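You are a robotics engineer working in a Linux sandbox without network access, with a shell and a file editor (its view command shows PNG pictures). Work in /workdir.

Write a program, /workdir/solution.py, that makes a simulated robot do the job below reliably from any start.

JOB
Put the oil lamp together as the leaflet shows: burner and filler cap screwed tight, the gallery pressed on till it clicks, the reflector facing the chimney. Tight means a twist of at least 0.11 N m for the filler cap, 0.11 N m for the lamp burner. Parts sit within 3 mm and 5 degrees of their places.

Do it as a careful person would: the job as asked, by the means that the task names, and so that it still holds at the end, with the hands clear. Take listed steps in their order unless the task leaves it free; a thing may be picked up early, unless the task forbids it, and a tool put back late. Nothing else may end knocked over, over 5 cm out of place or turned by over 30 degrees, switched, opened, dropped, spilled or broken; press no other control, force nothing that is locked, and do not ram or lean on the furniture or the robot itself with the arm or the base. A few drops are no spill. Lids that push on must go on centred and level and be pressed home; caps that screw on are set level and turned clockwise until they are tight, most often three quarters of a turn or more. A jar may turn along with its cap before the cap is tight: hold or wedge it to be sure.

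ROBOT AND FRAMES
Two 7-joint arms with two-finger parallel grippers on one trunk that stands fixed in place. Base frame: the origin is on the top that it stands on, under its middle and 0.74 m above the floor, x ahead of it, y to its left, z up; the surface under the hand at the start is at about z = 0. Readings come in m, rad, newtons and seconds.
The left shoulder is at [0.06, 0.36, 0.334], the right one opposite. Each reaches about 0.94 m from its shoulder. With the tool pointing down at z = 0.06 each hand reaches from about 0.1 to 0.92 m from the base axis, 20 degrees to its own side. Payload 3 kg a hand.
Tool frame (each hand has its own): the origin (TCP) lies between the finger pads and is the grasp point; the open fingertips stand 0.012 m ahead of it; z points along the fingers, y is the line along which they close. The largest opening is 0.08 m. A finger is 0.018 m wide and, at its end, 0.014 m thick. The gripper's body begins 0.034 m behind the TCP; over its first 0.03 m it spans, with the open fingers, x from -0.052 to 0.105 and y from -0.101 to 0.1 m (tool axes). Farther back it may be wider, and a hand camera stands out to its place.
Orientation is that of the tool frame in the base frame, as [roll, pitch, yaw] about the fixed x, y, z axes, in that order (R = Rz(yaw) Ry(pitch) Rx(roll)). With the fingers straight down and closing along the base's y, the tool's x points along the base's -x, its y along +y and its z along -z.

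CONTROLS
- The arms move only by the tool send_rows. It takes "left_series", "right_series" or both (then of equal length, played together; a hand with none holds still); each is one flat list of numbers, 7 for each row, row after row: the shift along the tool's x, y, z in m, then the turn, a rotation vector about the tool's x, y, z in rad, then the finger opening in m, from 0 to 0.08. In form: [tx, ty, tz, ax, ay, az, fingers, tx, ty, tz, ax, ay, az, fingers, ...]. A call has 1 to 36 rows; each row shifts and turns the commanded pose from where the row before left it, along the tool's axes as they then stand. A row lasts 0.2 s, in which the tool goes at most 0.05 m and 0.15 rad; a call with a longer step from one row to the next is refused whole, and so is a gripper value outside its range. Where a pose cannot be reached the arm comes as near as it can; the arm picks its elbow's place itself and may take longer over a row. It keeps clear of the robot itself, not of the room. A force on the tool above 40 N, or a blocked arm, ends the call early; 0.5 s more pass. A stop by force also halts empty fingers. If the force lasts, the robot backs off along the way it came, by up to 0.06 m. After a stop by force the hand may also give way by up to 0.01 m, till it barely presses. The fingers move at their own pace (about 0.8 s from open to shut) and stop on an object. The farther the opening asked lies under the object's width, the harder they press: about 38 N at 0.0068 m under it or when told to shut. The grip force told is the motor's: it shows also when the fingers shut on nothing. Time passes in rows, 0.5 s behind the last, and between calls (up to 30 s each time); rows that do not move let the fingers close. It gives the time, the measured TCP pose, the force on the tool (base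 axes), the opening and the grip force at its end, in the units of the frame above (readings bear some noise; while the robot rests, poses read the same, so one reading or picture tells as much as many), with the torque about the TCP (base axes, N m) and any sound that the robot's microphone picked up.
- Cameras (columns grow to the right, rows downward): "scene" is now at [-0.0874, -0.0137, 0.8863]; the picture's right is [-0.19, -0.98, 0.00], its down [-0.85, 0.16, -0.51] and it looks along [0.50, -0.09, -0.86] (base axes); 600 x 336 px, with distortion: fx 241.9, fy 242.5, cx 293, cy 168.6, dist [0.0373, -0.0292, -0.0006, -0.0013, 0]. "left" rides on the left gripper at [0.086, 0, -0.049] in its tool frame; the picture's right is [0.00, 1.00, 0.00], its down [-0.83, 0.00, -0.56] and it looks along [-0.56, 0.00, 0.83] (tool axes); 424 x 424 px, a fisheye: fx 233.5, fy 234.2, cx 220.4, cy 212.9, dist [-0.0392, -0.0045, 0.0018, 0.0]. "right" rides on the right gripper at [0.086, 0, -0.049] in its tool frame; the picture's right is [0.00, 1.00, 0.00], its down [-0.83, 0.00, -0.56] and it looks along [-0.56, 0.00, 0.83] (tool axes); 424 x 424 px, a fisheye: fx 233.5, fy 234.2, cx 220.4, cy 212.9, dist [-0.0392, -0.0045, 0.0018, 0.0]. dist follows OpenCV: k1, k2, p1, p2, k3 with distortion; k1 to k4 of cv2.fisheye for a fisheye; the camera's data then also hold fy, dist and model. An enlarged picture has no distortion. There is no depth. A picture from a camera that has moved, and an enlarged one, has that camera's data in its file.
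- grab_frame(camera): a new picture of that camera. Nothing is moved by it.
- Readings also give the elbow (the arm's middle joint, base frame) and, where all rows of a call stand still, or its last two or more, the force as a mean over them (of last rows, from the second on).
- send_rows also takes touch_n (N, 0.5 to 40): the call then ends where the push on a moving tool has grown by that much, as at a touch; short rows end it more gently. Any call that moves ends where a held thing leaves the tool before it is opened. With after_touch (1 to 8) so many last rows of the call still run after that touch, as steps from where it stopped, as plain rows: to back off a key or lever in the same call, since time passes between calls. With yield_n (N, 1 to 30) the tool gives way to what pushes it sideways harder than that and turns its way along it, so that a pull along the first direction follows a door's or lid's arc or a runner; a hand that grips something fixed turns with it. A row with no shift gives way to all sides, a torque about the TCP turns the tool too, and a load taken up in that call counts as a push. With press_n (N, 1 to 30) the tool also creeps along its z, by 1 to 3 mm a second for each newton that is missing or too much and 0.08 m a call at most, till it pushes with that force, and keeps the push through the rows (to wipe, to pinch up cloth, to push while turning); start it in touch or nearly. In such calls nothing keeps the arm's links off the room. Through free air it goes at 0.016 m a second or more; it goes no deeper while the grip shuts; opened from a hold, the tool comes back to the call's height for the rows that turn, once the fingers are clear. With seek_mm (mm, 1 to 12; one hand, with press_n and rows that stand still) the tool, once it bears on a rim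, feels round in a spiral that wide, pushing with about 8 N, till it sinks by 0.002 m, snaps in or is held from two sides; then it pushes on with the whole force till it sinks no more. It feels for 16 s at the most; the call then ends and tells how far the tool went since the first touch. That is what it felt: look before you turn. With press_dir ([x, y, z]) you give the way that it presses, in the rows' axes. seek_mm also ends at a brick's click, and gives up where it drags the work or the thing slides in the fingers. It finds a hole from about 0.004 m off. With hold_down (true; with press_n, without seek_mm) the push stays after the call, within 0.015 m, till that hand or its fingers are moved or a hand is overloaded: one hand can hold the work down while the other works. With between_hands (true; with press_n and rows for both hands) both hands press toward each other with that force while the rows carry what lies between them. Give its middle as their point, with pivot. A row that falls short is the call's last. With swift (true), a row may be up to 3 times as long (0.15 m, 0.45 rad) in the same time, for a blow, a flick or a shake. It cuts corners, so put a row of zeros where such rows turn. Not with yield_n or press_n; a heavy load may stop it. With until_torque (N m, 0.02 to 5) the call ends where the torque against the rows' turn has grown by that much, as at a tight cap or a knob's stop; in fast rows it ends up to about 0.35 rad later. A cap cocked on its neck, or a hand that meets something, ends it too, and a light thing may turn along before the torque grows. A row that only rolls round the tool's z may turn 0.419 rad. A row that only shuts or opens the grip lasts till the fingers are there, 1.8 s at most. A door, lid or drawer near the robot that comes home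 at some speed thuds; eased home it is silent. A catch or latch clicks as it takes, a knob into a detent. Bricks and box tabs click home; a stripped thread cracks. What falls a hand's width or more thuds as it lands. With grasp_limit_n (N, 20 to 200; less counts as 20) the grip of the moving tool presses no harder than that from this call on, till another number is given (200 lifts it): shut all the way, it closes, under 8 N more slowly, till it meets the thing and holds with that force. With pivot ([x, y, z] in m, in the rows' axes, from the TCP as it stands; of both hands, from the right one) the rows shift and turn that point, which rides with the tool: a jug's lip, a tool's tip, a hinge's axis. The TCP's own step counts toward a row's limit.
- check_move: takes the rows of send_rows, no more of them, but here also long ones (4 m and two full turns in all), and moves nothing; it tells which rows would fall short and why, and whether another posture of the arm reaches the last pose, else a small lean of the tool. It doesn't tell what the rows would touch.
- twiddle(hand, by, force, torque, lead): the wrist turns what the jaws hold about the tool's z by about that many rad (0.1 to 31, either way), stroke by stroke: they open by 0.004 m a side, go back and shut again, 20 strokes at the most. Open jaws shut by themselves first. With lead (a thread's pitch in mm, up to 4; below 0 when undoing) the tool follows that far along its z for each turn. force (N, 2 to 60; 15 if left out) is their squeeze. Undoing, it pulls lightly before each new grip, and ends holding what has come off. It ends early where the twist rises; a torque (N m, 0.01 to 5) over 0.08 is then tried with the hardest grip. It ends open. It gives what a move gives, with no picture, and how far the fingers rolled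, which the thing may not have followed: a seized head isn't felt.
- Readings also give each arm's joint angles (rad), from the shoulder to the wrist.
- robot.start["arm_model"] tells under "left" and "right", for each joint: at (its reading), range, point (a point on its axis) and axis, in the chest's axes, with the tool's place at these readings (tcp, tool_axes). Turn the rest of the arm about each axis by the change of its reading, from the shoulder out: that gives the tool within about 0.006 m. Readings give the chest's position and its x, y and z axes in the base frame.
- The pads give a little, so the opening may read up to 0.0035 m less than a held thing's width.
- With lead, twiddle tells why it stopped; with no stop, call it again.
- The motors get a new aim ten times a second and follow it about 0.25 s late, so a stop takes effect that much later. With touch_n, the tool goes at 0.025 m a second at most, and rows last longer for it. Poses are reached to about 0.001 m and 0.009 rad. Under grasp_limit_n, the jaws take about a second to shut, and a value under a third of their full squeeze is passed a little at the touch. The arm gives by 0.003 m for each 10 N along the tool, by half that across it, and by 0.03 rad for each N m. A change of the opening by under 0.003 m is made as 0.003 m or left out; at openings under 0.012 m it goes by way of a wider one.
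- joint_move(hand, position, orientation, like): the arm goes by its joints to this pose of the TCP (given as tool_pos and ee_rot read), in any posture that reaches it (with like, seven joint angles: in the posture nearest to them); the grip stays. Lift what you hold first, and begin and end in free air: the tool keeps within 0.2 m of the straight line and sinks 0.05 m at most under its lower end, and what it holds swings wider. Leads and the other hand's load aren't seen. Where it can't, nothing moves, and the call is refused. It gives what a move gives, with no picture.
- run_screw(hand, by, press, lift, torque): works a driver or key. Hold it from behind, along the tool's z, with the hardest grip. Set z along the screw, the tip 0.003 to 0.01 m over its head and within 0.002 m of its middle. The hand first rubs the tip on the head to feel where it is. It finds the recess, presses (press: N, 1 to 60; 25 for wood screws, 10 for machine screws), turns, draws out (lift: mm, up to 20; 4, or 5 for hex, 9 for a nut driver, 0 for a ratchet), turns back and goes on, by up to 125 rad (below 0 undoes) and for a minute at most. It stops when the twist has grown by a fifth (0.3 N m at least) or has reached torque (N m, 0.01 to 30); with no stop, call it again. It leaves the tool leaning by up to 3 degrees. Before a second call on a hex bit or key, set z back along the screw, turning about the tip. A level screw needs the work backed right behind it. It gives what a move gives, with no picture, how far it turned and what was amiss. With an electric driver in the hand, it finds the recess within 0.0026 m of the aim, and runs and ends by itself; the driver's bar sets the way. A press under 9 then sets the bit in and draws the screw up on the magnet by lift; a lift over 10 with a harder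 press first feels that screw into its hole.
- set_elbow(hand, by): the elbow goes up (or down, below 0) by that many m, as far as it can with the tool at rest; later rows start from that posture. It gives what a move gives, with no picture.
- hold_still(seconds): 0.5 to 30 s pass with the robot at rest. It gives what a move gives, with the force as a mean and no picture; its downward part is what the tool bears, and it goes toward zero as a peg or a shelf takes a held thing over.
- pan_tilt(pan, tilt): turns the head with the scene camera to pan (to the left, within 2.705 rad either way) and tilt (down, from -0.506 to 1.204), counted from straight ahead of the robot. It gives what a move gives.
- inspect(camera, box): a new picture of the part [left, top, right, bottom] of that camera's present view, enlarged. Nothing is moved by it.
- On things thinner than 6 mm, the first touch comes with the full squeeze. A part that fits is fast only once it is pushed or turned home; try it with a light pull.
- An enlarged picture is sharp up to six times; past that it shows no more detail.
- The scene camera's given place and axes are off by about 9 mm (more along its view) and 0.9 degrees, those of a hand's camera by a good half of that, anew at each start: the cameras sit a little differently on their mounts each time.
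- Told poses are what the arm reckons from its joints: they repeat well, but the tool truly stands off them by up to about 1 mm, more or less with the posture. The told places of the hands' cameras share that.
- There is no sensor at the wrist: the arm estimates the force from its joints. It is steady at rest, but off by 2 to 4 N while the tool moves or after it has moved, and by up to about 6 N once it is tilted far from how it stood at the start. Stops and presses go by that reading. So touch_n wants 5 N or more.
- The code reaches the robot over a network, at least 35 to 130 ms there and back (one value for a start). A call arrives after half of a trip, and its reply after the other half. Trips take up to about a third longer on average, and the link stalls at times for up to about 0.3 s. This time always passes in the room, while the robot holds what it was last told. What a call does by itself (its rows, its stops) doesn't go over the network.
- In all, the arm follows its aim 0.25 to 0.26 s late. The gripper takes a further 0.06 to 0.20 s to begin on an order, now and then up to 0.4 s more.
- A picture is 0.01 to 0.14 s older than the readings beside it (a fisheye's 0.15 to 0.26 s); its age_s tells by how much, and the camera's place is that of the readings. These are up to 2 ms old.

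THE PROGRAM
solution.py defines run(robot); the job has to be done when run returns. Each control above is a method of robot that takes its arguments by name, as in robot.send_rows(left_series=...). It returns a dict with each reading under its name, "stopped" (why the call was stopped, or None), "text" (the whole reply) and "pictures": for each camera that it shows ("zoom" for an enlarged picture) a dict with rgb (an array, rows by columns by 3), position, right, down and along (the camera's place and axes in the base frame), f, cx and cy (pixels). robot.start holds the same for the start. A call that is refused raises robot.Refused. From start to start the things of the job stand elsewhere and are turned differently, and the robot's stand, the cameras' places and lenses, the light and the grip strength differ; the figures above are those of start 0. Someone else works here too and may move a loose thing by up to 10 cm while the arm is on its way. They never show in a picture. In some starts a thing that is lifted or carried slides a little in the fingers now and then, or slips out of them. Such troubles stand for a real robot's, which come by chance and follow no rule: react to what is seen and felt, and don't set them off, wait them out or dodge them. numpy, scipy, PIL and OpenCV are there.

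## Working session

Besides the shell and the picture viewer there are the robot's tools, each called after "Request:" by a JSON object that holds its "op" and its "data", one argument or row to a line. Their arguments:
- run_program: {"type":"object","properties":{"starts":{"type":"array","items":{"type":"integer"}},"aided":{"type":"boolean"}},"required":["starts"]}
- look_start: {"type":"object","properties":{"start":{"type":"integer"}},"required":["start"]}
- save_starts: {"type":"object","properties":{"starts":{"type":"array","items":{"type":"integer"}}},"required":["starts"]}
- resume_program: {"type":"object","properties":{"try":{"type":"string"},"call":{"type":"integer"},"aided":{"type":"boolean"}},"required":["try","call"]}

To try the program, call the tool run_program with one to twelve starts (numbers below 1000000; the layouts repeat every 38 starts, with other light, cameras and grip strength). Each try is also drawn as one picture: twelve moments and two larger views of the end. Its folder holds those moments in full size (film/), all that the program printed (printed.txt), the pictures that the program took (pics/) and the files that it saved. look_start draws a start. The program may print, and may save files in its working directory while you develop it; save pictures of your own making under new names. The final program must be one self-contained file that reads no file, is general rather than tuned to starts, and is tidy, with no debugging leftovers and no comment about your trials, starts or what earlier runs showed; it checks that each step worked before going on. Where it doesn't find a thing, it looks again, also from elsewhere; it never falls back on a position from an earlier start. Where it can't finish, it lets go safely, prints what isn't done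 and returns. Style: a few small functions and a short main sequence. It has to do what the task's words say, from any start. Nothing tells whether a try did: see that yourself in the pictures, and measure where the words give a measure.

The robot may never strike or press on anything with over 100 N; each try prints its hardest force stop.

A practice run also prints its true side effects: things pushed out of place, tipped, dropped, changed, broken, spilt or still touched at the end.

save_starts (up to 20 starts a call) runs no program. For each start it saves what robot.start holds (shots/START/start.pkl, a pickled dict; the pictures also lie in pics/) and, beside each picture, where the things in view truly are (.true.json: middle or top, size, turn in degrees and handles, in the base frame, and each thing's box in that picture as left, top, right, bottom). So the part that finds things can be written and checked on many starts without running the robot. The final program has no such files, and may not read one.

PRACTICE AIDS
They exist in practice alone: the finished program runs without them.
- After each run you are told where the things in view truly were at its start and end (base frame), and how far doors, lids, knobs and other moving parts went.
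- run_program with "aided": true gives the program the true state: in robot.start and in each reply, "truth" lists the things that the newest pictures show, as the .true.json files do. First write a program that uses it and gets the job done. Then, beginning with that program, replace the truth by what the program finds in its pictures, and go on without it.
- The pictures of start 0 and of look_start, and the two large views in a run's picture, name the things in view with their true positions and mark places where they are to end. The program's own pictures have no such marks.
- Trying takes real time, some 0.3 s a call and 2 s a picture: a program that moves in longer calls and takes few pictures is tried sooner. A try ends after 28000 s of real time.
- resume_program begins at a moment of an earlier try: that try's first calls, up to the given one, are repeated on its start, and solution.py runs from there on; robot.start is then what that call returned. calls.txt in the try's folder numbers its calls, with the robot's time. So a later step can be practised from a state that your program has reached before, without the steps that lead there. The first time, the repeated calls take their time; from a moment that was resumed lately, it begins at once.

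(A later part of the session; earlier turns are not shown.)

```bash
cd /workdir; cat src/a_head.py src/b_shapes.py src/e_parts.py src/g_cell.py
```

```text
"""Put the oil lamp together as its leaflet shows.

Lengths are in millimetres and angles in radians; a pose is a 4 x 4 matrix in the base frame.
Things are found by colour and then measured by fitting the edges of their shapes to pictures.
"""
from contextlib import suppress
from copy import copy
from dataclasses import dataclass, replace
from functools import cached_property
from itertools import islice, product

import cv2
import numpy as np
from numpy.linalg import inv, norm
from scipy.ndimage import gaussian_filter1d, map_coordinates
from scipy.sparse.csgraph import dijkstra
from scipy.spatial import ConvexHull
from scipy.spatial.distance import cdist
from scipy.spatial.transform import Rotation


class Trouble(Exception):
    """A step did not go as meant."""


# ---------------------------------------------------------------- poses

UP = np.array([0, 0, 1.0])


def pose(shift=(0, 0, 0), turn=(0, 0, 0)):
    """Pose, or stack of poses, from a shift and a rotation vector."""
    shift, turn = np.broadcast_arrays(np.asarray(shift, float), np.asarray(turn, float))
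    result = np.tile(np.eye(4), shift.shape[:-1] + (1, 1))
    matrices = Rotation.from_rotvec(turn.reshape(-1, 3).copy()).as_matrix()
    result[..., :3, :3] = matrices.reshape(shift.shape + (3,))
    result[..., :3, 3] = shift
    return result


def spin(axis, angle):
    """Turn about the x, y or z axis."""
    return pose(turn=np.multiply.outer(angle, np.eye(3)["xyz".index(axis)]))


def raised(frame, height):
    return pose(height * UP) @ frame


def moved(frame, points):
    return points @ frame[..., :3, :3].swapaxes(-1, -2) + frame[..., None, :3, 3]


def nudged(start, pivot, change):
    """`start` after a shift and turn (six numbers) given in the frame `pivot`."""
    return pivot @ pose(change[..., :3], change[..., 3:]) @ inv(pivot) @ start


def rotation_vector(frame):
    return Rotation.from_matrix(frame[:3, :3]).as_rotvec()


def heading(frame):
    return np.arctan2(frame[1, 0], frame[0, 0])


def upright(frame):
    return frame[2, 2] > 0.9


def close(a, b, distance, angle):
    return norm((a - b)[:3, 3]) < distance and norm(rotation_vector(inv(a) @ b)) < angle


def along_polyline(corners, step):
    """Evenly spread points on a polyline, and its direction at each."""
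    points, directions = [], []
    for a, b in zip(corners[:-1], corners[1:]):
        count = int(np.ceil(norm(b - a) / step))
        points.append(a + np.outer((np.arange(count) + 0.5) / count, b - a))
        directions.append(np.tile((b - a) / norm(b - a), (count, 1)))
    return np.vstack(points), np.vstack(directions)


# ---------------------------------------------------------------- shapes

class Solid:
    """A flat outline (counter-clockwise) that is swept into a body and stands at `place`."""

    def __init__(self, outline, colour, place=np.eye(4)):
        self.outline = np.array([*outline, outline[0]], float)
        self.colour, self.place = colour, place
        self.corner = self.outline.min(0) - 1
        self.cell = np.ptp(self.outline, axis=0).max() / 800
        cells = ((self.outline - self.corner) / self.cell).round().astype(np.int32)
        mask = cv2.fillPoly(np.zeros(cells.max(0)[::-1] + 3, np.uint8), [cells], 1)
        self.mask = cv2.erode(mask, np.ones((3, 3), np.uint8)) > 0

    @cached_property
    def skin(self):
        """Points on its surface, in the frame of the shape that it belongs to."""
        return moved(self.place, self.surface(np.clip(np.ptp(self.outline, axis=0).max() / 12, 5, 15)))

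    def in_outline(self, u, v):
        rows = np.clip((v - self.corner[1]) / self.cell + 0.5, 0, self.mask.shape[0] - 1)
        columns = np.clip((u - self.corner[0]) / self.cell + 0.5, 0, self.mask.shape[1] - 1)
        return self.mask[rows.astype(int), columns.astype(int)]


class Turned(Solid):
    """An outline (r, z) turned about z. `rims` are the circles (r, z) that show as edges."""

    def __init__(self, outline, colour, rims=(), place=np.eye(4)):
        super().__init__(outline, colour, place)
        self.rims = rims

    def contains(self, points):
        return self.in_outline(np.hypot(points[..., 0], points[..., 1]) + self.cell * 2, points[..., 2])

    @staticmethod
    def circle(radius, height, step):
        angle = np.linspace(0, 2 * np.pi, int(2 * np.pi * radius / step) + 6, endpoint=False)
        cos, sin = np.cos(angle), np.sin(angle)
        return np.c_[radius * cos, radius * sin, height + 0 * cos], np.c_[-sin, cos, 0 * cos]

    def surface(self, step):
        rings = np.vstack([self.outline, along_polyline(self.outline, step)[0]])
        return np.vstack([self.circle(r, z, step)[0] for r, z in rings])

    def edges(self, eye, step):
        """Points and directions of the rims and of the outline as seen from `eye`."""
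        found = [self.circle(r, z, step) for r, z in self.rims]
        sides = np.diff(self.outline, axis=0)[:, ::-1] * (1, -1)
        for corner, *normals in zip(self.outline[1:], sides, np.roll(sides, -1, axis=0)):
            if corner[0] > 0 and all(norm(corner - rim) > 0.5 for rim in self.rims):
                points, directions = self.circle(*corner, step)
                facing = np.c_[points[:, :2] @ eye[:2] / corner[0] - corner[0], eye[2] - points[:, 2]] @ np.transpose(normals)
                found.append((points[facing.prod(1) < 0], directions[facing.prod(1) < 0]))
        (r, z), (dr, dz) = (a.T for a in along_polyline(self.outline, step))
        cosine = (r + dr / np.maximum(dz, 1e-6) * (eye[2] - z)) / np.hypot(*eye[:2])
        grazed = (abs(cosine) < 1) & (dz > 0.1)
        r, z, dr, dz, cosine = (a[grazed] for a in (r, z, dr, dz, cosine))
        for side in (-1, 1):
            angle = np.arctan2(eye[1], eye[0]) + side * np.arccos(cosine)
            cos, sin = np.cos(angle), np.sin(angle)
            found.append((np.c_[r * cos, r * sin, z], np.c_[dr * cos, dr * sin, dz]))
        return found


class Prism(Solid):
    """An outline (x, z) drawn out along y from `front` to `back`."""

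    def __init__(self, outline, front, back, colour, place=np.eye(4)):
        super().__init__(outline, colour, place)
        self.front, self.back = front, back

    def contains(self, points):
        x, y, z = np.moveaxis(points, -1, 0)
        return self.in_outline(x, z) & (y > self.front + 0.1) & (y < self.back - 0.1)

    def surface(self, step):
        ring = np.vstack([self.outline, along_polyline(self.outline, step)[0]])
        layers = np.linspace(self.front, self.back, int((self.back - self.front) / step) + 2)
        return np.vstack([np.insert(ring, 1, y, axis=1) for y in layers])

    def edges(self, eye, step):
        ends = [np.insert(self.outline, 1, y, axis=1) for y in (self.front, self.back)]
        lines = ends + [np.array(pair) for pair in zip(ends[0][1:], ends[1][1:])]
        return [along_polyline(line, step) for line in lines]


def box(x, y, z, colour, place=np.eye(4)):
    return Prism([(x[0], z[0]), (x[1], z[0]), (x[1], z[1]), (x[0], z[1])], *y, colour, place)


class Shape:
    """A thing made of solids."""

    def __init__(self, *solids):
        self.solids = solids

    def plus(self, other, place):
        """This shape with another one fixed to it."""
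        added = [copy(solid) for solid in other.solids]
        for solid in added:
            solid.skin, solid.place = moved(place, solid.skin), place @ solid.place
        return Shape(*self.solids, *added)

    @cached_property
    def surface(self):
        return np.vstack([solid.skin for solid in self.solids])

    @cached_property
    def bounds(self):
        """Lowest and highest corner of each solid."""
        return [(solid.skin.min(0), solid.skin.max(0)) for solid in self.solids]

    @cached_property
    def middle(self):
        return (self.surface.min(0) + self.surface.max(0)) / 2

    @cached_property
    def radius(self):
        return norm(self.surface - self.middle, axis=1).max()

    def hides(self, points):
        """Which of the points lie inside opaque material."""
        inside = np.zeros(points.shape[:-1], bool)
        near = norm(points - self.middle, axis=-1) < self.radius + 1
        for solid in self.solids:
            if solid.colour != "glass":
                inside[near] |= solid.contains(moved(inv(solid.place), points[near]))
        return inside

    def edges(self, eye, step):
        found = [(moved(s.place, points), directions @ s.place[:3, :3].T) for s in self.solids
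                 for points, directions in s.edges(moved(inv(s.place), eye)[0], step)]
        return [np.vstack(column) for column in zip(*found)]


NECK = pose((57.9, 0, 0))
SLOT = pose((0, 86.6, 0))
FONT = Shape(
    Turned([(0, 0), (78, 0), (79.7, 3), (79.6, 50.2), (79, 53.6), (77.7, 55.4), (74, 56.8), (0, 62)], "red"),
    Turned([(10.3, 60), (16.45, 60), (16.45, 77.3), (10.3, 77.6)], "brass", [(16.45, 77.3), (10.3, 77.6)]),
    Turned([(4.05, 60), (5.9, 60), (5.9, 111.8), (4.05, 111.8)], "brass", [(5.65, 111.8), (4.05, 111.8)]),
    Turned([(7.8, 56), (11.4, 56), (11.4, 77.3), (7.8, 77.6)], "brass", [(11.4, 77.3), (7.8, 77.6)], NECK),
    Prism([(-16, -7.5), (16, -7.5), (16, 6.9), (12.1, 6.9), (12.1, -3.5), (-12.1, -3.5), (-12.1, 6.9), (-16, 6.9)],
          -51.6, -6, "brass", SLOT @ spin("x", -np.pi / 2)),
    box((-16, 16), (3.5, 6.9), (6, 51.6), "brass", SLOT),
    Turned([(0, 80), (1.4, 80), (1.4, 103.5), (7.4, 103.5), (7.4, 107.4), (0, 107.4)], "brass",
           [(7.4, 103.5), (7.4, 107.4)], spin("z", 3.578) @ pose((0, 0, 44)) @ spin("y", np.pi / 2)))
SIEVE = Shape(Turned(
    [(0, 0), (5.4, 0), (7.4, 3), (7.4, 13), (10.75, 13), (10.75, 22), (6.95, 22), (6.95, 13.5), (0, 13.5)],
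    "steel", [(5.4, 0), (10.75, 13), (10.75, 22), (6.95, 22)]))
CAP = Shape(Turned(
    [(11.85, 0), (15.87, 0), (15.87, 23.9), (12, 25.4), (0, 26), (0, 22), (11.85, 22)],
    "brass", [(11.85, 0), (15.87, 0), (15.87, 22), (15.87, 23.9)]))
WICK = Shape(
    Turned([(6.45, 0), (8.4, 0), (9.55, 1.5), (9.55, 67), (6.45, 67)], "brass", [(6.45, 0), (8.4, 0)]),
    Turned([(6.45, 67), (9.62, 67), (9.62, 82), (6.45, 82)], "steel", [(9.62, 66.8), (9.42, 82), (6.45, 82)]))
BURNER = Shape(Turned(
    [(17, 0), (22.85, 0), (22.85, 26), (15.9, 26), (15.9, 44), (10.35, 44), (10.35, 16), (17, 16)],
    "brass", [(17, 0), (22.85, 0), (22.85, 16), (22.8, 26), (15.9, 26), (15.85, 44), (10.35, 44)]))
SPREADER = Shape(Turned(
    [(0, 0), (2.1, 0), (3.55, 2), (3.55, 14), (9, 14), (9, 27), (6.5, 28), (0, 28)],
    "brass", [(2.1, 0), (9, 14), (9, 27)]))
GALLERY = Shape(Turned(
    [(16.4, 0), (29.07, 0), (29.07, 14.4), (27, 14.4), (25, 10), (25, 5), (16.4, 5)],
    "steel", [(16.4, 0), (29.07, 0), (29.07, 5), (29.07, 14.4), (16.4, 5)]))
CHIMNEY = Shape(Turned(
    [(0, 0), (24.5, 0), (24.5, 24), (34.4, 55), (34.4, 68.5), (21, 118), (21, 150), (0, 150)],
    "glass", [(24.5, 0), (21, 150), (18.85, 150)]))
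DISC = pose((0, -4.6, 135))
REFLECTOR = Shape(
    Prism([(-8, 0), (8, 0), (11, 4.5), (11, 152), (-11, 152), (-11, 4.5)], -2.5, 2.5, "brass"),
    Prism([(50 * np.cos(a), 50 * np.sin(a)) for a in np.arange(16) * np.pi / 8], -2.1, 2.1, "mirror", DISC))
BLOCK = Shape(box((-45, 45), (-35, 35), (0, 36), "wood"))
RACK = Shape(box((-95, 95), (-30, 30), (0, 16), "wood"))
POST = Shape(box((-65, 72), (-28, 28), (0, 97), "robot"))
LEAFLET = Shape(Prism([(-96, 0), (96, 0), (57, 265)], -210, 210, "paper"))


# ---------------------------------------------------------------- the parts

@dataclass(eq=False)
class Part:
    """`seat` is its place on the font, which it nears from `entry` above; it stands up to `rest` higher until it
    is fastened. The fingers, opened by `room` more, take it where it is `width` wide and stay above its height
    `floor`. With the tool drawn back by `lookout`, its camera sees both the part and the mouth.
    The opening at a good grip is within `slack` of the width."""
    name: str
    shape: Shape
    seat: np.ndarray
    entry: float
    width: float
    floor: float
    fastening: str = ""
    rest: float = 0
    lookout: float = 35
    room: float = 22
    slack: float = 3.5

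    def grips(self):
        """Poses of the tool in the part's frame, each with what speaks against it; the plainest first.

        The tool may lean about the line between the pads, and take a thin part with its very tips."""
        if self.shape is REFLECTOR:
            leans = [(-0.9, 0), (-1.05, 0), (-0.75, 0.2), (-1.2, 0.8), (0.9, 1.2), (0.75, 1.2), (1.05, 2), (1.2, 3)]
            return [(penalty, DISC @ spin("z", flip) @ spin("y", lean) @ pose((0, 0, 41)) @ DOWN)
                    for lean, penalty in leans for flip in (0, np.pi)]
        found = [(1.2 * (lean > 0) + 4.2 * lean + (9 - depth) / 4,
                  raised(spin("y", sign * lean), self.floor + depth * np.cos(lean) + 9 * np.sin(lean))
                  @ pose((0, 0, 12 - depth)) @ DOWN)
                 for lean in (0, 0.3, 0.6, 0.8, 0.95, 1.1, 1.25, 1.4, 1.57)
                 for sign in ((-1, 1) if lean else (1,)) for depth in ((9, 5) if lean > 0.7 else (9,))]
        return sorted(found, key=lambda grip: grip[0])

    def turns(self):
        """The turns about its axis that leave it looking the same."""
        return spin("z", np.zeros(1) if self.shape is REFLECTOR else np.arange(48) * np.pi / 24)


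SMALL = (SIEVE, CAP, BURNER, SPREADER)
ROUND = (*SMALL, WICK, GALLERY, CHIMNEY)
HOLDERS = {REFLECTOR: (BLOCK, pose((0, 0, 4))), WICK: (RACK, pose((-70, 0, 4)))}
PARTS = [
    Part("filler sieve", SIEVE, raised(NECK, 64.6), 13, 22, 14),
    Part("filler cap", CAP, raised(NECK, 65.6), 21, 32, 12, "screw", 6),
    Part("wick", WICK, pose((0, 0, 30)), 82, 19, 64),
    Part("burner", BURNER, pose((0, 0, 62.6)), 50, 32, 30, "screw", 6.5),
    Part("flame spreader", SPREADER, pose((0, 0, 98)), 14, 18, 15.5),
    Part("gallery", GALLERY, pose((0, 0, 88.6)), 38, 58, 2.5, "click", 4),
    Part("chimney", CHIMNEY, pose((0, 0, 93.6)), 33, 42, 126),
    Part("reflector", REFLECTOR, raised(SLOT, 18), 34, 4.4, 0, rest=6, lookout=12, slack=2.4)]


# ---------------------------------------------------------------- the robot among the things

READY = np.array([0.39, 0, 0, 1.7, 0, 1.4, 0.39])
PARKED = np.array([-1.2, -0.25, 0, 0.95, 0, 2.6, -0.2])


def stations(arm, goal):
    """Postures that a route may pass: its two ends, the same lifted, and a scatter between them and READY."""
    ends, random = [arm.joints, goal], np.random.default_rng(len(arm.failures))
    lifted = [nearest_posture(raised(link_frames(end, arm.side)[TOOL], height), arm.side, end)
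              for end in ends for height in (50, 110, 180, 260)]
    scatter = random.dirichlet([0.5] * 3, 150) @ [*ends, READY] + random.normal(size=(150, 7)) * random.random((150, 1)) / 2
    inside = ((scatter > LIMITS[:, 0] + 0.1) & (scatter < LIMITS[:, 1] - 0.1)).all(1)
    return np.array([*ends, *[joints for joints in lifted if joints is not None], *scatter[inside]])


def route(arm, goal, obstacles):
    """The stations on the shortest high and clear path. A link is checked only once it lies on the best path."""
    nodes, boxes = stations(arm, goal), arm.boxes()
    gaps = gap(link_frames(nodes, arm.side), boxes, obstacles)
    nodes = np.vstack([nodes[:2], nodes[2:][gaps[2:] > 8]])
    tips = link_frames(nodes, arm.side)[TOOL, :, :3, 3]
    low, doubt = np.clip((260 - tips[:, 2]) / 150, 0, 1), arm.doubt(nodes) + strain(nodes) / 8
    strides = (abs(nodes[:, None] - nodes) / (1, 1, 1, 1, 2, 2, 4)).max(2)
    costs = 0.5 + strides + (low[:, None] + low) * norm(tips[:, None, :2] - tips[:, :2], axis=2) / 100 + doubt[:, None] + doubt
    checked = np.zeros(costs.shape, bool)
    for _ in range(1000):
        totals, onward = dijkstra(costs * np.where(checked, 1, 1.3), indices=1, return_predecessors=True)
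        if totals[0] > 1e6:
            break
        path = [0]
        while path[-1] != 1:
            path.append(onward[path[-1]])
        unchecked = [(a, b) for a, b in zip(path, path[1:]) if not checked[a, b]]
        if not unchecked:
            if _ > 60: print('    route', _, path, round(totals[0], 1), gaps[:2].round())  # DBG
            return nodes[path[1:]]
        a, b = unchecked[0]
        steps = np.linspace(nodes[a], nodes[b], int(strides[a, b] / 0.04) + 3)
        frames = link_frames(steps, arm.side)
        room, dips = gap(frames, boxes, obstacles), frames[TOOL, :, 2, 3].min() < min(*tips[[a, b], 2], 230) - 30
        needed = (gaps[:2] - 2 + 15 * abs(steps[:, None] - nodes[:2]).max(2)).min(1).clip(max=3)
        costs[a, b] = costs[b, a] = costs[a, b] + 1e6 * (dips or (room < needed).any()) + np.exp((8 - room.clip(0)) / 8).sum()
        checked[a, b] = checked[b, a] = True
    raise Trouble("there is no clear route")


class Cell:
    """Both arms, the poses of the things on the table by their shapes, and the parts that are on the lamp.

    `lost` holds the last known poses of things that have to be found again, `examined` the parts that have been
    looked at from several sides where they rest, and `mirages` the sightings that a closer look did not bear out."""

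    def __init__(self, robot):
        self.robot = robot
        self.places, self.lost, self.examined, self.fitted = {POST: np.eye(4)}, {}, set(), []
        self.arms = [Arm(robot, "left", 1, self.lost), Arm(robot, "right", -1, self.lost)]
        self.sightings, self.errors, self.mirages = {}, [], []

    def sighted(self, shape, place):
        """Note where the head's camera shows a thing, allowing for that camera's errors found so far."""
        self.sightings[shape] = place
        weights = [1 / (norm(spot - place[:2, 3]) ** 2 + 1) for spot, _ in self.errors]
        error = np.average([error for _, error in self.errors], 0, weights) if weights else (0, 0)
        self.places[shape] = pose((*error, 0)) @ place

    def measured(self, shape, place):
        """Note where a hand's camera shows a thing."""
        sighting = self.sightings.pop(shape, None)
        if sighting is not None and shape in self.places and norm((place - self.places[shape])[:2, 3]) < (15 if self.errors else 40):
            self.errors.append((sighting[:2, 3], (place - sighting)[:2, 3]))
        self.places[shape] = place
        for thing in self.sightings.items():
            self.sighted(*thing)

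    def lose(self, shape):
        """Note that a thing is not where it was, and that its holder may have gone with it."""
        self.examined.discard(shape)
        for thing in {shape, *HOLDERS.get(shape, ())[:1]} & set(self.places):
            self.lost[thing] = self.places.pop(thing)
            self.sightings.pop(thing, None)

    def missing(self):
        used = [part.shape for part in self.fitted + [arm.held for arm in self.arms] if part]
        return [shape for shape in THINGS if shape not in self.places and shape not in used]

    def seat(self, part):
        return self.places[FONT] @ part.seat

    def things(self, without=None):
        on_lamp = [(part.shape, self.seat(part)) for part in self.fitted if FONT in self.places]
        return [thing for thing in [*self.places.items(), *on_lamp] if thing[0] is not without]

    def lamp(self, without=None):
        """The font and the parts on it, as one shape."""
        shape = FONT
        for part in self.fitted:
            shape = shape if part is without else shape.plus(part.shape, part.seat)
        return shape

    def obstacles(self, arm, without=None, other=PARKED):
        """What this arm has to keep clear of while the other arm is in the posture `other`."""
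        margin = 5 if self.errors else 25
        lost = [(self.lamp() if shape is FONT else shape, self.lost[shape]) for shape in self.missing() if shape in self.lost]
        load = [(holder.held.shape, link_frames(other, holder.side)[TOOL] @ holder.grip) for holder in [self.other(arm)]
                if holder.held is not None and holder.held.shape is not without]
        things = [balls(moved(place, shape.surface), margin * (shape in self.sightings))
                  for shape, place in self.things(without) + lost + load]
        return np.vstack([*things, FIXTURES, arm_balls(other, -arm.side) + (0, 0, 0, 20)])

    def other(self, arm):
        return self.arms[arm is self.arms[0]]

    def arm_for(self, spot):
        """The arm that is best placed to look at a spot."""
        return min(self.arms, key=lambda arm: (arm.held is not None, -arm.side * spot[1] + 200 * self.parked(arm)))

    def travel(self, arm, goal):
        if abs(arm.joints - goal).max() > 0.02:
            try:
                for joints in route(arm, goal, self.obstacles(arm, other=self.other(arm).joints)):
                    arm.swing(joints)
            except Trouble:
                arm.failures.append(goal)
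                raise

    @staticmethod
    def parked(arm):
        return abs(arm.joints - PARKED).max() < 0.3

    def park(self, arm):
        if not self.parked(arm):
            self.travel(arm, PARKED)

    def go(self, arm, goal):
        self.park(self.other(arm))
        self.travel(arm, goal)


@dataclass(eq=False)
class Way:
    """A clear approach: straight to the pose `tool` from the posture `hover`, which lies off it by `lift`."""
    cost: float
    arm: Arm
    tool: np.ndarray
    lift: np.ndarray
    hover: np.ndarray

    def possible(self):
        """Whether the robot itself finds postures for both ends, and nothing like it has failed."""
        return self.arm.doubt(self.hover) < 2 and all(map(self.arm.reaches, (self.tool, pose(self.lift) @ self.tool)))


def approach(arm, tool, lift, fingers, obstacles):
    """The way to a tool pose, or None if it is out of reach or not clear."""
    low = nearest_posture(tool, arm.side)
    hover = None if low is None else nearest_posture(pose(lift) @ tool, arm.side, low)
    if hover is None or abs(hover - low).max() > 0.8 or arm.doubt(hover) > 6:
        return None
    frames = link_frames(np.linspace(low, hover, 5), arm.side)
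    tight = gap(frames, fingers, obstacles).min()
    room = gap(frames, ARM_BOXES, obstacles).min() if tight > 0.5 else 0
    if room > 3:
        cost = max(strain(low), strain(hover)) + 3 * np.exp(-room / 8) + np.exp(-tight / 3) + arm.doubt(hover)
        return Way(cost, arm, tool, lift, hover)


def ways_down(arm, tools, height, fingers, obstacles):
    """The clear ways straight down to these tool poses, the easiest first."""
    return easiest_first(approach(arm, tool, height * UP, fingers, obstacles) for tool in tools)


def easiest_first(ways):
    return sorted(filter(None, ways), key=lambda way: way.cost)


def likeliest(ways):
    """The first way that the robot confirms, or else the easiest one; None if there are none."""
    return next(filter(Way.possible, ways[:12]), ways[0] if ways else None)
```

```bash
cd /workdir; cat src/d_arm.py src/f_robot.py src/h_look.py
```

```text
# ---------------------------------------------------------------- the arms' geometry

SHOULDER = np.array([60.0, -360.0, 334.0])
LIMITS = np.array([(-2.86, 2.86), (-1.72, 1.72), (-2.86, 2.86), (0.11, 3.03), (-2.86, 2.86), (-0.57, 3.12),
                   (-3.64, 2.07)])
EASY = np.array([0.4, 0.2, 0, 2.0, 0, 0.9, -0.6])
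DOWN = spin("y", np.pi)
CAMERA = pose((86, 0, -48.7)) @ spin("y", -0.5974) @ spin("z", np.pi / 2)


def mirrored(frame, side):
    """The left arm (side 1) is the right one (side -1) in a mirror."""
    mirror = np.diag([1, -side, 1, 1])
    return mirror @ frame @ mirror


def link_frames(joints, side):
    """Frames of the upper arm, the forearm, the wrist and the tool."""
    q = np.moveaxis(joints, -1, 0)
    upper = pose(SHOULDER) @ spin("z", q[0]) @ spin("y", q[1]) @ spin("z", q[2])
    fore = upper @ pose((82.5, 0, 316)) @ spin("y", q[3])
    wrist = fore @ pose((-82.5, 0, 384)) @ spin("z", q[4]) @ spin("y", q[5])
    tool = wrist @ pose((-88, 0, 207)) @ spin("z", q[6])
    return mirrored(np.stack([upper, fore, wrist, tool]), side)


def postures(tool, side):
    """Joint angles that put the tool at this pose, for a range of angles of the last joint."""
    tool = mirrored(tool, side)
    x, y, _ = moved(inv(tool), SHOULDER)[0]
    q7 = (np.linspace(0, 2 * np.pi, 200, endpoint=False) - np.arctan2(y, x) + 4) % (2 * np.pi) - 4
    q7, branch = (a.ravel() for a in np.meshgrid(q7, (-1, 1)))
    wrist = tool @ spin("z", -q7) @ pose((88, 0, -207))
    reach = wrist[:, :3, 3] - SHOULDER
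    upper, fore = np.hypot(82.5, 316), np.hypot(82.5, 384)
    with np.errstate(invalid="ignore"):
        bend = np.arccos(((reach ** 2).sum(1) - upper ** 2 - fore ** 2) / (2 * upper * fore))
        q4 = bend + np.arctan2(82.5, 316) + np.arctan2(82.5, 384)
        a, b = 82.5 * np.cos(q4) - 316 * np.sin(q4) - 82.5, 82.5 * np.sin(q4) + 316 * np.cos(q4) + 384
        x, y, z = np.einsum("nji,nj->in", wrist[:, :3, :3], reach)
        q5 = np.arctan2(-y / a, branch * np.sqrt(1 - (y / a) ** 2))
    q6 = (np.arctan2(a * np.cos(q5), b) - np.arctan2(x, z) + 1) % (2 * np.pi) - 1
    q4, q5, q6, q7, wrist = (v[np.isfinite(q6)] for v in (q4, q5, q6, q7, wrist))
    ball = wrist @ spin("y", -q6) @ spin("z", -q5) @ spin("y", -q4)
    found = np.vstack([np.c_[np.arctan2(s * ball[:, 1, 2], s * ball[:, 0, 2]), s * np.arccos(ball[:, 2, 2].clip(-1, 1)),
                             np.arctan2(s * ball[:, 2, 1], -s * ball[:, 2, 0]), q4, q5, q6, q7] for s in (-1, 1)])
    return found[((found > LIMITS[:, 0]) & (found < LIMITS[:, 1])).all(1)]


def strain(joints):
    """How awkward a posture is: twisted, or near the joints' limits."""
    room = np.minimum(joints - LIMITS[:, 0], LIMITS[:, 1] - joints)
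    return (joints - EASY) ** 2 @ (0.05, 0.02, 0.3, 0.02, 0.3, 0.02, 0.03) + (3 * np.exp(-room / 0.1)).sum(-1)


def nearest_posture(tool, side, like=None):
    """The easiest posture for this pose, near `like` if that is given; None if out of reach."""
    found = postures(tool, side)
    if len(found):
        return found[np.argmin(strain(found) + (0 if like is None else 3 * ((found - like) ** 2).sum(1)))]


# ---------------------------------------------------------------- keeping clear

UPPER, FORE, WRIST, TOOL = range(4)
PALM = (TOOL, (-32, -101, -105), (32, 101, -34), 0)
ARM_BOXES = [
    (UPPER, (0, 0, 230), (82, 0, 316), 70), (FORE, (0, -35, 0), (0, 35, 0), 70), (FORE, (-82, 0, 60), (-82, 0, 384), 62),
    (WRIST, (0, -65, 0), (0, 65, 0), 58), (WRIST, (-88, 0, -35), (-88, 0, 60), 52),
    PALM, (TOOL, (-54, -20, -100), (112, 20, -39), 0)]


def finger_boxes(narrow, wide):
    """Rounded boxes (link, low corner, high corner, radius) that hold the fingers between two openings."""
    return [(TOOL, (-x, min(ys), z[0]), (x, max(ys), z[1]), 0)
            for x, thick, z in ((9, 15, (-8, 12)), (11, 27, (-34, -8))) for sign in (-1, 1)
            for ys in [(sign * narrow / 2, sign * (wide / 2 + thick))]]


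def balls(points, radius=0):
    return np.c_[points, np.full(len(points), radius)]


def rod(a, b, radius):
    return balls(np.linspace(a, b, int(norm(np.subtract(a, b)) / 25) + 2), radius)


FIXTURES = np.vstack([
    rod((-65, 0, 0), (23, 0, 0), 46), rod((-65, 0, 55), (23, 0, 55), 46), rod((-10, 0, 90), (-90, 0, 900), 32),
    *[rod((60, y, 0), (60, y, 334), 72) for y in (-360, 360)], *[rod((-60, y, 0), (50, y, 0), 100) for y in (-360, 360)]])


def arm_balls(joints, side):
    frames = link_frames(joints, side)
    hand = [(TOOL, (0, -70, -60), (0, 70, -60), 55), (TOOL, (-20, 0, -70), (85, 0, -70), 45),
            (TOOL, (0, -40, -15), (0, 40, -15), 32), (UPPER, (0, 0, 0), (0, 0, 230), 65)]
    shoulder = mirrored(pose(SHOULDER) @ spin("z", joints[0]), side)
    return np.vstack([rod(*moved(frames[link], np.array([a, b])), r) for link, a, b, r in ARM_BOXES[:5] + hand]
                     + [rod(*moved(shoulder, np.array([(0, 0, z), (0, y, 0)])), 58) for y in (-75, 75) for z in (-130, 130)]
                     + [rod(shoulder[:3, 3] * (1, 1, 0), shoulder[:3, 3], 65)])


def gap(frames, boxes, obstacles):
    """Least distance of the boxes from the obstacles (x, y, z, radius), the table and the walls, per posture."""
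    gaps = np.full(frames.shape[1], 50.0)
    for link, low, high, radius in boxes:
        frame = frames[link] if np.isscalar(link) else frames[TOOL] @ link
        middle, half = np.add(high, low) / 2, np.subtract(high, low) / 2
        centres, axes = moved(frame, middle[None])[:, 0], frame[:, :3, :3]
        (x, y, z), (dx, dy, dz) = centres.T, (abs(axes) @ half + radius).T
        gaps = np.min([gaps, z - dz, 745 - x - dx, 775 - abs(y) - dy], axis=0)
        posture, near = np.nonzero(cdist(centres, obstacles[:, :3]) < obstacles[:, 3] + norm(half) + radius + 50)
        local = np.einsum("ni,nij->nj", obstacles[near, :3] - centres[posture], axes[posture])
        np.minimum.at(gaps, posture, norm(np.maximum(abs(local) - half, 0), axis=1) - obstacles[near, 3] - radius)
    return gaps


# ---------------------------------------------------------------- driving an arm

class Arm:
    """One arm with its gripper and camera.

    `grip` is the pose of the `held` part in the tool's frame, and `origin` the place that it was taken from.
    Where a part slips out is noted in `lost`."""

    def __init__(self, robot, name, side, lost):
        self.robot, self.name, self.side, self.lost = robot, name, side, lost
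        self.lens = robot.start["pictures"][name]
        self.correction = np.eye(4)
        self.held = self.grip = self.origin = None
        self.opening, self.heard, self.failures = 80, "", []
        self.bias, self.looks = np.zeros(3), 0
        self.read(robot.start)

    def read(self, reply):
        position, angles, self.joints, width = (
            np.array(reply[f"{self.name}_{key}"]) for key in ("tool_pos", "ee_rot", "joint angles", "width"))
        self.force, self.torque = np.array(reply[self.name + '_wrist_force']), np.array(reply[self.name + '_ft_torque'])  # DBG
        self.told = 1000 * position
        self.tool = pose(self.told + self.bias, Rotation.from_euler("xyz", angles).as_rotvec())
        self.width, self.stopped, self.settled = 1000 * width, reply.get("stopped"), False
        self.heard += str(reply.get("heard") or "")
        note(self, reply)  # DBG
        if self.held is not None and self.width < self.held.width / 2:
            place = self.tool @ self.grip
            self.lost[self.held.shape], self.held = raised(place, -place[2, 3]), None
            raise Trouble("it has slipped from the fingers")

    def boxes(self):
        """The arm, its fingers and what they hold, as rounded boxes."""
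        load = [] if self.held is None else [(self.grip, *corners, 0) for corners in self.held.shape.bounds]
        return ARM_BOXES + finger_boxes(self.width, self.width) + load

    def doubt(self, joints):
        """What speaks against postures because the arm failed to reach ones like them."""
        return sum(4 * np.exp(-((joints - failed) ** 2).sum(-1)) for failed in self.failures)

    def series(self, poses):
        """Rows that lead to each pose in turn from where the tool stands."""
        steps = [inv(a) @ b for a, b in zip([self.tool, *poses], poses)]
        rows = [(*step[:3, 3] / 1000, *rotation_vector(step), self.opening / 1000) for step in steps]
        return {f"{self.name}_series": np.ravel(rows).tolist()}

    def reaches(self, goal):
        return "no clear posture" not in self.robot.check_move(**self.series([goal]))["text"]

    def follow(self, poses, **options):
        """Go through the poses. True if the tool came to the last one without being stopped."""
        self.read(self.robot.send_rows(**self.series(poses), **options))
        arrived = not self.stopped and "press_n" not in options and close(self.tool, poses[-1], 3, 0.03)
        if arrived:
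            self.tool = poses[-1]
        return arrived

    def glide(self, goal, step=25, **options):
        """Go straight to a nearby pose."""
        shift, turn = goal[:3, 3] - self.tool[:3, 3], rotation_vector(inv(self.tool) @ goal)
        shares = np.linspace(0, 1, min(int(max(norm(shift) / step, norm(turn) / 0.12)), 35) + 2)[1:, None]
        return self.follow(pose(shares * shift) @ self.tool @ pose(turn=shares * turn), **options)

    def rise_to(self, level, step=12):
        self.glide(raised(self.tool, max(1, level - self.tool[2, 3])), step)

    def swing(self, goal, halvings=4):
        """Go to a posture by the joints, in shorter stages where the robot declines a long one."""
        path = link_frames(np.linspace(self.joints, goal, 9), self.side)[TOOL]
        tips, tool, done = path[:, :3, 3], path[-1], False
        bulge = norm(tips - np.linspace(tips[0], tips[-1], 9), axis=1).max()
        if bulge < 130 and tips[:, 2].min() > tips[[0, -1], 2].min() - 30:
            with suppress(self.robot.Refused):
                self.read(self.robot.joint_move(
                    hand=self.name, position=(tool[:3, 3] / 1000).tolist(), like=goal.tolist(),
                    orientation=Rotation.from_matrix(tool[:3, :3]).as_euler("xyz").tolist()))
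                done = True
            if not done: print('  REFUSED', self.name, goal, tool[:3, 3])  # DBG
        if not done and halvings and abs(goal - self.joints).max() > 0.3:
            self.swing((self.joints + goal) / 2, halvings - 1)
            self.swing(goal, halvings - 1)
        elif not done:
            self.glide(tool)
        if self.stopped or not close(self.tool, tool, 8, 0.15):
            self.failures.append(goal)
            raise Trouble(self.stopped or "the arm does not get there")

    def roll(self, angle, **options):
        """Turn about the tool's own axis."""
        self.follow(self.tool @ spin("z", np.linspace(0, angle, int(abs(angle) / 0.4) + 2)[1:]), **options)

    def press_down(self, force, rows, **options):
        self.follow([self.tool] * rows, press_n=force, press_dir=(-self.tool[2, :3]).tolist(), **options)

    def set_fingers(self, opening, **options):
        self.opening = min(opening, 80)
        self.follow([self.tool], **options)

    def let_go(self):
        self.held, width = None, self.held.width
        self.set_fingers(width + 8)

    def look(self, points, margin, screens=()):
        """An enlarged view of these points and a margin around them."""
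        if not self.settled:
            self.read(self.robot.hold_still(seconds=0.5))
        local = moved(inv(self.tool @ CAMERA @ self.correction), np.atleast_2d(points))
        aside = norm(local[:, :2], axis=1) + 1e-9
        angle = np.arctan2(aside, local[:, 2])
        scale = self.lens["f"] * angle * (1 + self.lens["dist"][0] * angle ** 2 + self.lens["dist"][1] * angle ** 4)
        pixels = local[:, :2] * (scale / aside)[:, None] + (self.lens["cx"], self.lens["cy"])
        limit = len(self.lens["rgb"])
        half = np.clip(np.ptp(pixels, axis=0).max() / 2 + margin * self.lens["f"] / norm(local, axis=1).mean(), 32, limit / 2)
        middle = np.clip((pixels.min(0) + pixels.max(0)) / 2, half, limit - half)
        box_ = np.r_[middle - half, middle + half].round().astype(int).tolist()
        picture = self.robot.inspect(camera=self.name, box=box_)["pictures"]["zoom"]
        self.tool, self.settled, self.looks = camera_pose(picture) @ inv(CAMERA), True, self.looks + 1
        self.bias += (self.tool[:3, 3] - self.told - self.bias) / self.looks
        hand = Shape(*[box(*zip(low, high), "robot") for _, low, high, _ in [PALM, *finger_boxes(self.width, self.width)]])
        load = [] if self.held is None else [(self.held.shape, self.tool @ self.grip)]
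        return view_of(picture, self.correction, [*screens, *load, (hand, self.tool)])


# ---------------------------------------------------------------- measuring with a hand's camera

SEEN = 0.42


def best_of(options):
    """Of (merit, ...) tuples, the one with the highest merit."""
    return max(options, key=lambda option: option[0], default=(0, None))


def corners_of(shape, place):
    return moved(place, shape.surface[::5])


def rests(shape):
    """Poses in which a thing may rest on the table, each with what speaks against it."""
    count = 96 if shape is LEAFLET else 24
    headings = spin("z", np.arange(count) * 2 * np.pi / count)
    if shape is REFLECTOR:
        attitudes = spin("x", np.outer((-1, 1), (np.pi / 2, np.pi / 2 + 0.2)).ravel())
        return [(place, 0.08) for attitude in attitudes for place in headings @ grounded(shape, attitude)]
    if shape not in ROUND:
        return [(place, 0) for place in headings]
    outline = np.vstack([solid.outline for solid in shape.solids])
    hull, found = ConvexHull(np.vstack([outline, outline * (-1, 1)])), [(np.eye(4), 0.3 * (shape in HOLDERS))]
    for (outward, up, offset), ends in zip(hull.equations, hull.points[hull.simplices]):
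        tilt = np.arctan2(outward, -up)
        if 1 < tilt < 2.2 and norm(ends[0] - ends[1]) > 8:
            found += [(place, 0.08) for place in headings @ pose((0, 0, -offset)) @ spin("y", tilt)]
    return found + [(grounded(shape, DOWN), 0.08)] * (shape in SMALL)


def grounded(shape, place):
    return raised(place, -moved(place, shape.surface)[:, 2].min())


def centred(shape, place, spot):
    """The pose shifted sideways so that the thing's middle is over the spot."""
    return pose((spot - moved(place, shape.middle)[0]) * (1, 1, 0)) @ place


def fit_resting(view, shape, guess, reach):
    """How well the picture bears out a thing that rests within `reach` of the guess, and its pose."""
    pivot = pose(moved(guess, shape.middle)[0] * (1, 1, 0))
    turn = 0 if abs(guess[2, 2]) > 0.9 and shape in ROUND else min(0.3, reach / shape.radius + 0.05)
    lean = 0.02 * (upright(guess) and shape is WICK)
    start = search(view, shape, guess, (reach, reach, 0, 0, 0, turn), pivot)
    place = refine([view], shape, start, (3, 3, 0.3, lean, lean, turn / 4), start @ inv(guess) @ pivot)
    return agreement(view, shape, place), place


def in_holder(shape, place):
    return shape in HOLDERS and upright(place)


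def fit_in_holder(view, shape, guess):
    """The same for a part that stands in its holder."""
    play = np.array((0, 1.5, 0, 0.025, 0, 0.04) if shape is REFLECTOR else (3, 3, 0, 0, 0, 0))
    view = view.around(view.project(corners_of(shape, guess)), 30)
    place = refine([view], shape, guess, play / 2 + (0.3, 0.3, 0.3, 0.005, 0.005, 0), start=search(view, shape, guess, play))
    return agreement(view, shape, place), place


def viewpoint(cell, arm, spot, offset, roll):
    """A clear posture with the tool pointing down at `offset` (in its own axes) from a spot, its last joint near `roll`."""
    obstacles = cell.obstacles(arm)
    for extra in (0, 60, 120):
        tools = pose(spot + (0, 0, extra)) @ spin("z", np.arange(18) * np.pi / 9) @ DOWN @ pose(offset)
        ways = ways_down(arm, tools, 0, arm.boxes()[len(ARM_BOXES):], obstacles)
        if ways and ways[0].cost < 1.5:
            break
    if not ways:
        raise Trouble("there is no clear place to look from")
    return min(ways, key=lambda way: way.cost + abs(way.hover[6] - roll)).hover


def calibrate_on_font(cell, arm):
    """Find how the hand's camera sits on its mount, by looking at the font from several sides."""
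    views, places = [], []
    locate(cell, FONT)
    for offset, roll in (((20, -60, -270), -2.6), ((-30, 60, -180), -1.3), ((-30, 60, -270), 0), ((20, -60, -180), 1.3)):
        cell.go(arm, viewpoint(cell, arm, cell.places[FONT][:3, 3], offset, roll))
        views.append(arm.look(corners_of(FONT, cell.places[FONT]), 35, cell.things(FONT)))
        start = search(views[-1], FONT, cell.places[FONT], (45, 45, 10, 0, 0, 0.15))
        places.append(refine(views[-1:], FONT, start, (3, 3, 3, 0.015, 0.015, 0.03)))
        log(views[-1], 'cal', FONT, places[-1])  # DBG
    correction, font = calibrate(views, FONT, places)
    print('cal', six(correction), six(font), [round(agreement(v, FONT, font), 2) for v in views])  # DBG
    if min(agreement(view, FONT, font) for view in views) < SEEN:
        cell.lose(FONT)
        raise Trouble("the font is not where it was seen")
    arm.correction = arm.correction @ correction
    cell.measured(FONT, font)


def examine(cell, shape):
    """Look at a part from three sides to tell how it has come to rest."""
    guess, views = cell.places[shape], []
    spot = moved(guess, shape.middle)[0]
    arm = cell.arm_for(spot)
    for roll in (-0.8, -2.4, 0.8):
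        cell.go(arm, viewpoint(cell, arm, spot, (0, 0, -60 - shape.radius), roll))
        views.append(arm.look(corners_of(shape, guess), 25, cell.things(shape)))
    fits = best_rest(views, shape, spot)
    print('  examine', [round(q, 2) for q, _ in fits], fits[0][1][:3, 2], moved(fits[0][1], shape.middle)[0], true(shape))  # DBG
    for v, (_, p) in zip(views, fits): log(v, 'exam', shape, p)  # DBG
    if np.median([quality for quality, _ in fits]) < SEEN + 0.08 * (shape in SMALL):
        cell.mirages.append((shape, guess))
        cell.lose(shape)
        raise Trouble("it is not where it was seen")
    may_lean = shape in HOLDERS
    cell.measured(shape, triangulate(views, shape, [place for _, place in fits]) if may_lean else best_of(fits)[1])
    if may_lean: print('  leans', cell.places[shape][:3, 2], moved(cell.places[shape], shape.middle)[0], [round(agreement(v, shape, cell.places[shape]), 2) for v in views])  # DBG
    cell.examined.add(shape)


def best_rest(views, shape, spot):
    """Of all the ways to rest near a spot, the one that explains the views best: its fit to each view."""
    coarse = [view.reduced(min(1, 250 / view.size[0])) for view in views]
    guesses = [centred(shape, rest, spot) for rest, _ in rests(shape)]
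    likely = [place for view in coarse[:2] for _, place in
              sorted((fit_resting(view, shape, guess, 12) for guess in guesses), key=lambda fit: -fit[0])[:5]]
    options = [[fit_resting(view, shape, guess, 8) for view in views] for guess in likely + guesses[::len(guesses) - 1]]
    return max(options, key=lambda fits: sum(evidence(view, shape, place) for view, (_, place) in zip(views, fits)))


def measure_loose(cell, arm, shape):
    """Measure a part that is to be picked up. True if it rests about where it was thought to."""
    guess, examined = cell.places[shape], shape in cell.examined
    view = arm.look(corners_of(shape, guess), 30, cell.things(shape))
    if shape is REFLECTOR and upright(guess):
        _, cell.places[BLOCK] = fit_resting(view, BLOCK, guess @ inv(HOLDERS[shape][1]), 20)
        quality, place = fit_in_holder(view, shape, cell.places[BLOCK] @ HOLDERS[shape][1])
        print('  block', round(_, 2), true(BLOCK))  # DBG
    else:
        quality, place = fit_resting(view, shape, guess, 28)
    print('  loose', six(place), six(inv(guess) @ place)[:2], round(quality, 2), true(shape))  # DBG
    log(view, 'loose', shape, place)  # DBG
    if examined and 0.25 < quality < SEEN:
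        return True
    if quality < SEEN + 0.13 * (shape in SMALL and not examined):
        if shape in cell.sightings:
            cell.mirages.append((shape, cell.sightings[shape]))
        cell.lose(shape)
        raise Trouble("it is not as it was seen")
    cell.measured(shape, place)
    return norm(corners_of(shape, place) - corners_of(shape, guess), axis=1).max() < 15


def measure_mouth(cell, arm, part):
    """Measure the lamp, first as a whole and then close to the part's seat, and return the close view."""
    lamp, guess, pivot = cell.lamp(part), cell.places[FONT], raised(cell.seat(part), part.entry)
    aim = part.shape.surface if part in cell.fitted else np.array([(0, 0, 10), (0, 0, part.entry)])
    hidden = [thing for thing in cell.things(FONT) if thing[0] in cell.places or thing[0] is part.shape]
    wide = arm.look(moved(cell.seat(part), aim), 130, hidden)
    places = [refine([wide], lamp, guess, (shift / 2, shift / 2, 0.3, 0, 0, turn), pivot,
                     search(wide, lamp, guess, (shift, shift, 0, 0, 0, 2 * turn), pivot))
              for shift, turn in ((5, 0.015), (30, 0.05))]
    quality, font = best_of((agreement(wide, lamp, place) - 0.05 * far, place) for far, place in enumerate(places))
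    print('  wide', *[(six(inv(pivot) @ p @ inv(guess) @ pivot)[[0, 1, 5]].round(1).tolist(), round(agreement(wide, lamp, p), 2)) for p in places], len(wide.edges(lamp, font)[0]))  # DBG
    log(wide, 'wide', lamp, font)  # DBG
    if quality < SEEN:
        cell.lose(FONT)
        raise Trouble("the lamp is not where it was seen")
    cell.places[FONT] = font
    if not close(font, guess, 12, 0.15):
        raise Trouble("the lamp has moved")
    near = arm.look(moved(cell.seat(part), aim), 25 if part in cell.fitted else 40, hidden)
    cell.places[FONT] = refine([wide, near], lamp, font, (1.5, 1.5, 0.3, 0, 0, 0.01), pivot)
    print('  near', six(inv(pivot) @ cell.places[FONT] @ inv(font) @ pivot)[[0, 1, 2, 5]], six(inv(pivot) @ refine([near], lamp, cell.places[FONT], (1.5, 1.5, 0.3, 0, 0, 0.01), pivot) @ inv(cell.places[FONT]) @ pivot)[[0, 1, 2, 5]], round(agreement(near, lamp, cell.places[FONT]), 2), len(near.edges(lamp, font)[0]))  # DBG
    log(near, 'close', lamp, cell.places[FONT])  # DBG
    near.screens += cell.things()
    return near


def measure_held(cell, arm, *more_views):
    """Measure how the part sits in the fingers, where it may have slid or tipped."""
    shape = arm.held.shape
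    view = arm.look(corners_of(shape, arm.tool @ arm.grip), 10, cell.things())
    guess = arm.tool @ arm.grip
    places = [refine([view, *more_views], shape, guess, (x / 2, 0.3, z / 2, 0.004, tilt / 2, 0.004), arm.tool,
                     search(view, shape, guess, (x, 0, z * (z > 1), 0, tilt * (tilt > 0.01), 0), arm.tool))
              for x, z, tilt in ((1.5, 0.8, 0.008), (3, 12, 0.008), (3, 12, 0.25))]
    merits = [agreement(view, shape, place) - 0.06 * freedom for freedom, place in enumerate(places)]
    place = places[np.argmax(merits)]
    print('  held', np.argmax(merits), *[(six(inv(arm.tool) @ p @ inv(guess) @ arm.tool)[[0, 1, 2, 4]].round(1).tolist(), round(agreement(view, shape, p), 2)) for p in places])  # DBG
    log(view, 'held', shape, place)  # DBG
    arm.grip = inv(arm.tool) @ place


def measure_fitted(cell, arm, part):
    """How high a part on the lamp stands above its seat; infinity if it does not show there."""
    view = measure_mouth(cell, arm, part)
    seat, play = cell.seat(part), 0.06 * (part.shape is REFLECTOR)
    start = search(view, part.shape, raised(seat, 5), (1.5, 1.5, 10, play, play, 0))
    lean = max(0.2 / part.shape.radius, play)
    place = refine([view], part.shape, seat, (0.3, 0.3, 5, lean, lean, play / 2), start=start)
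    print('  fitted', six(inv(seat) @ place), round(agreement(view, part.shape, place), 2), true(part.shape))  # DBG
    log(view, 'fitted', part.shape, place)  # DBG
    return (place - seat)[2, 3] if agreement(view, part.shape, place) > SEEN else np.inf


def height_on_lamp(cell, arm, part, limit):
    """The part's height above its seat. If it seems to be over the limit, look from other sides as well."""
    corners, heights = corners_of(part.shape, cell.seat(part)), []
    top = np.r_[corners.mean(0)[:2], corners[:, 2].max()]
    for roll in (None, -2.2, 0.8):
        if roll is not None:
            arm.rise_to(top[2] + 40)
            cell.go(arm, viewpoint(cell, arm, top, (0, 0, -50), roll))
        if roll is not None or norm(corners - arm.tool[:3, 3], axis=1).min() < 60:
            heights.append(measure_fitted(cell, arm, part))
            if heights[-1] < limit:
                return heights[-1]
    cell.fitted.remove(part)
    if np.isinf(min(heights)):
        raise Trouble("it is not on the lamp")
    cell.places[part.shape] = raised(cell.seat(part), min(heights))
    raise Trouble(f"it stands {min(heights):.0f} mm too high")
```

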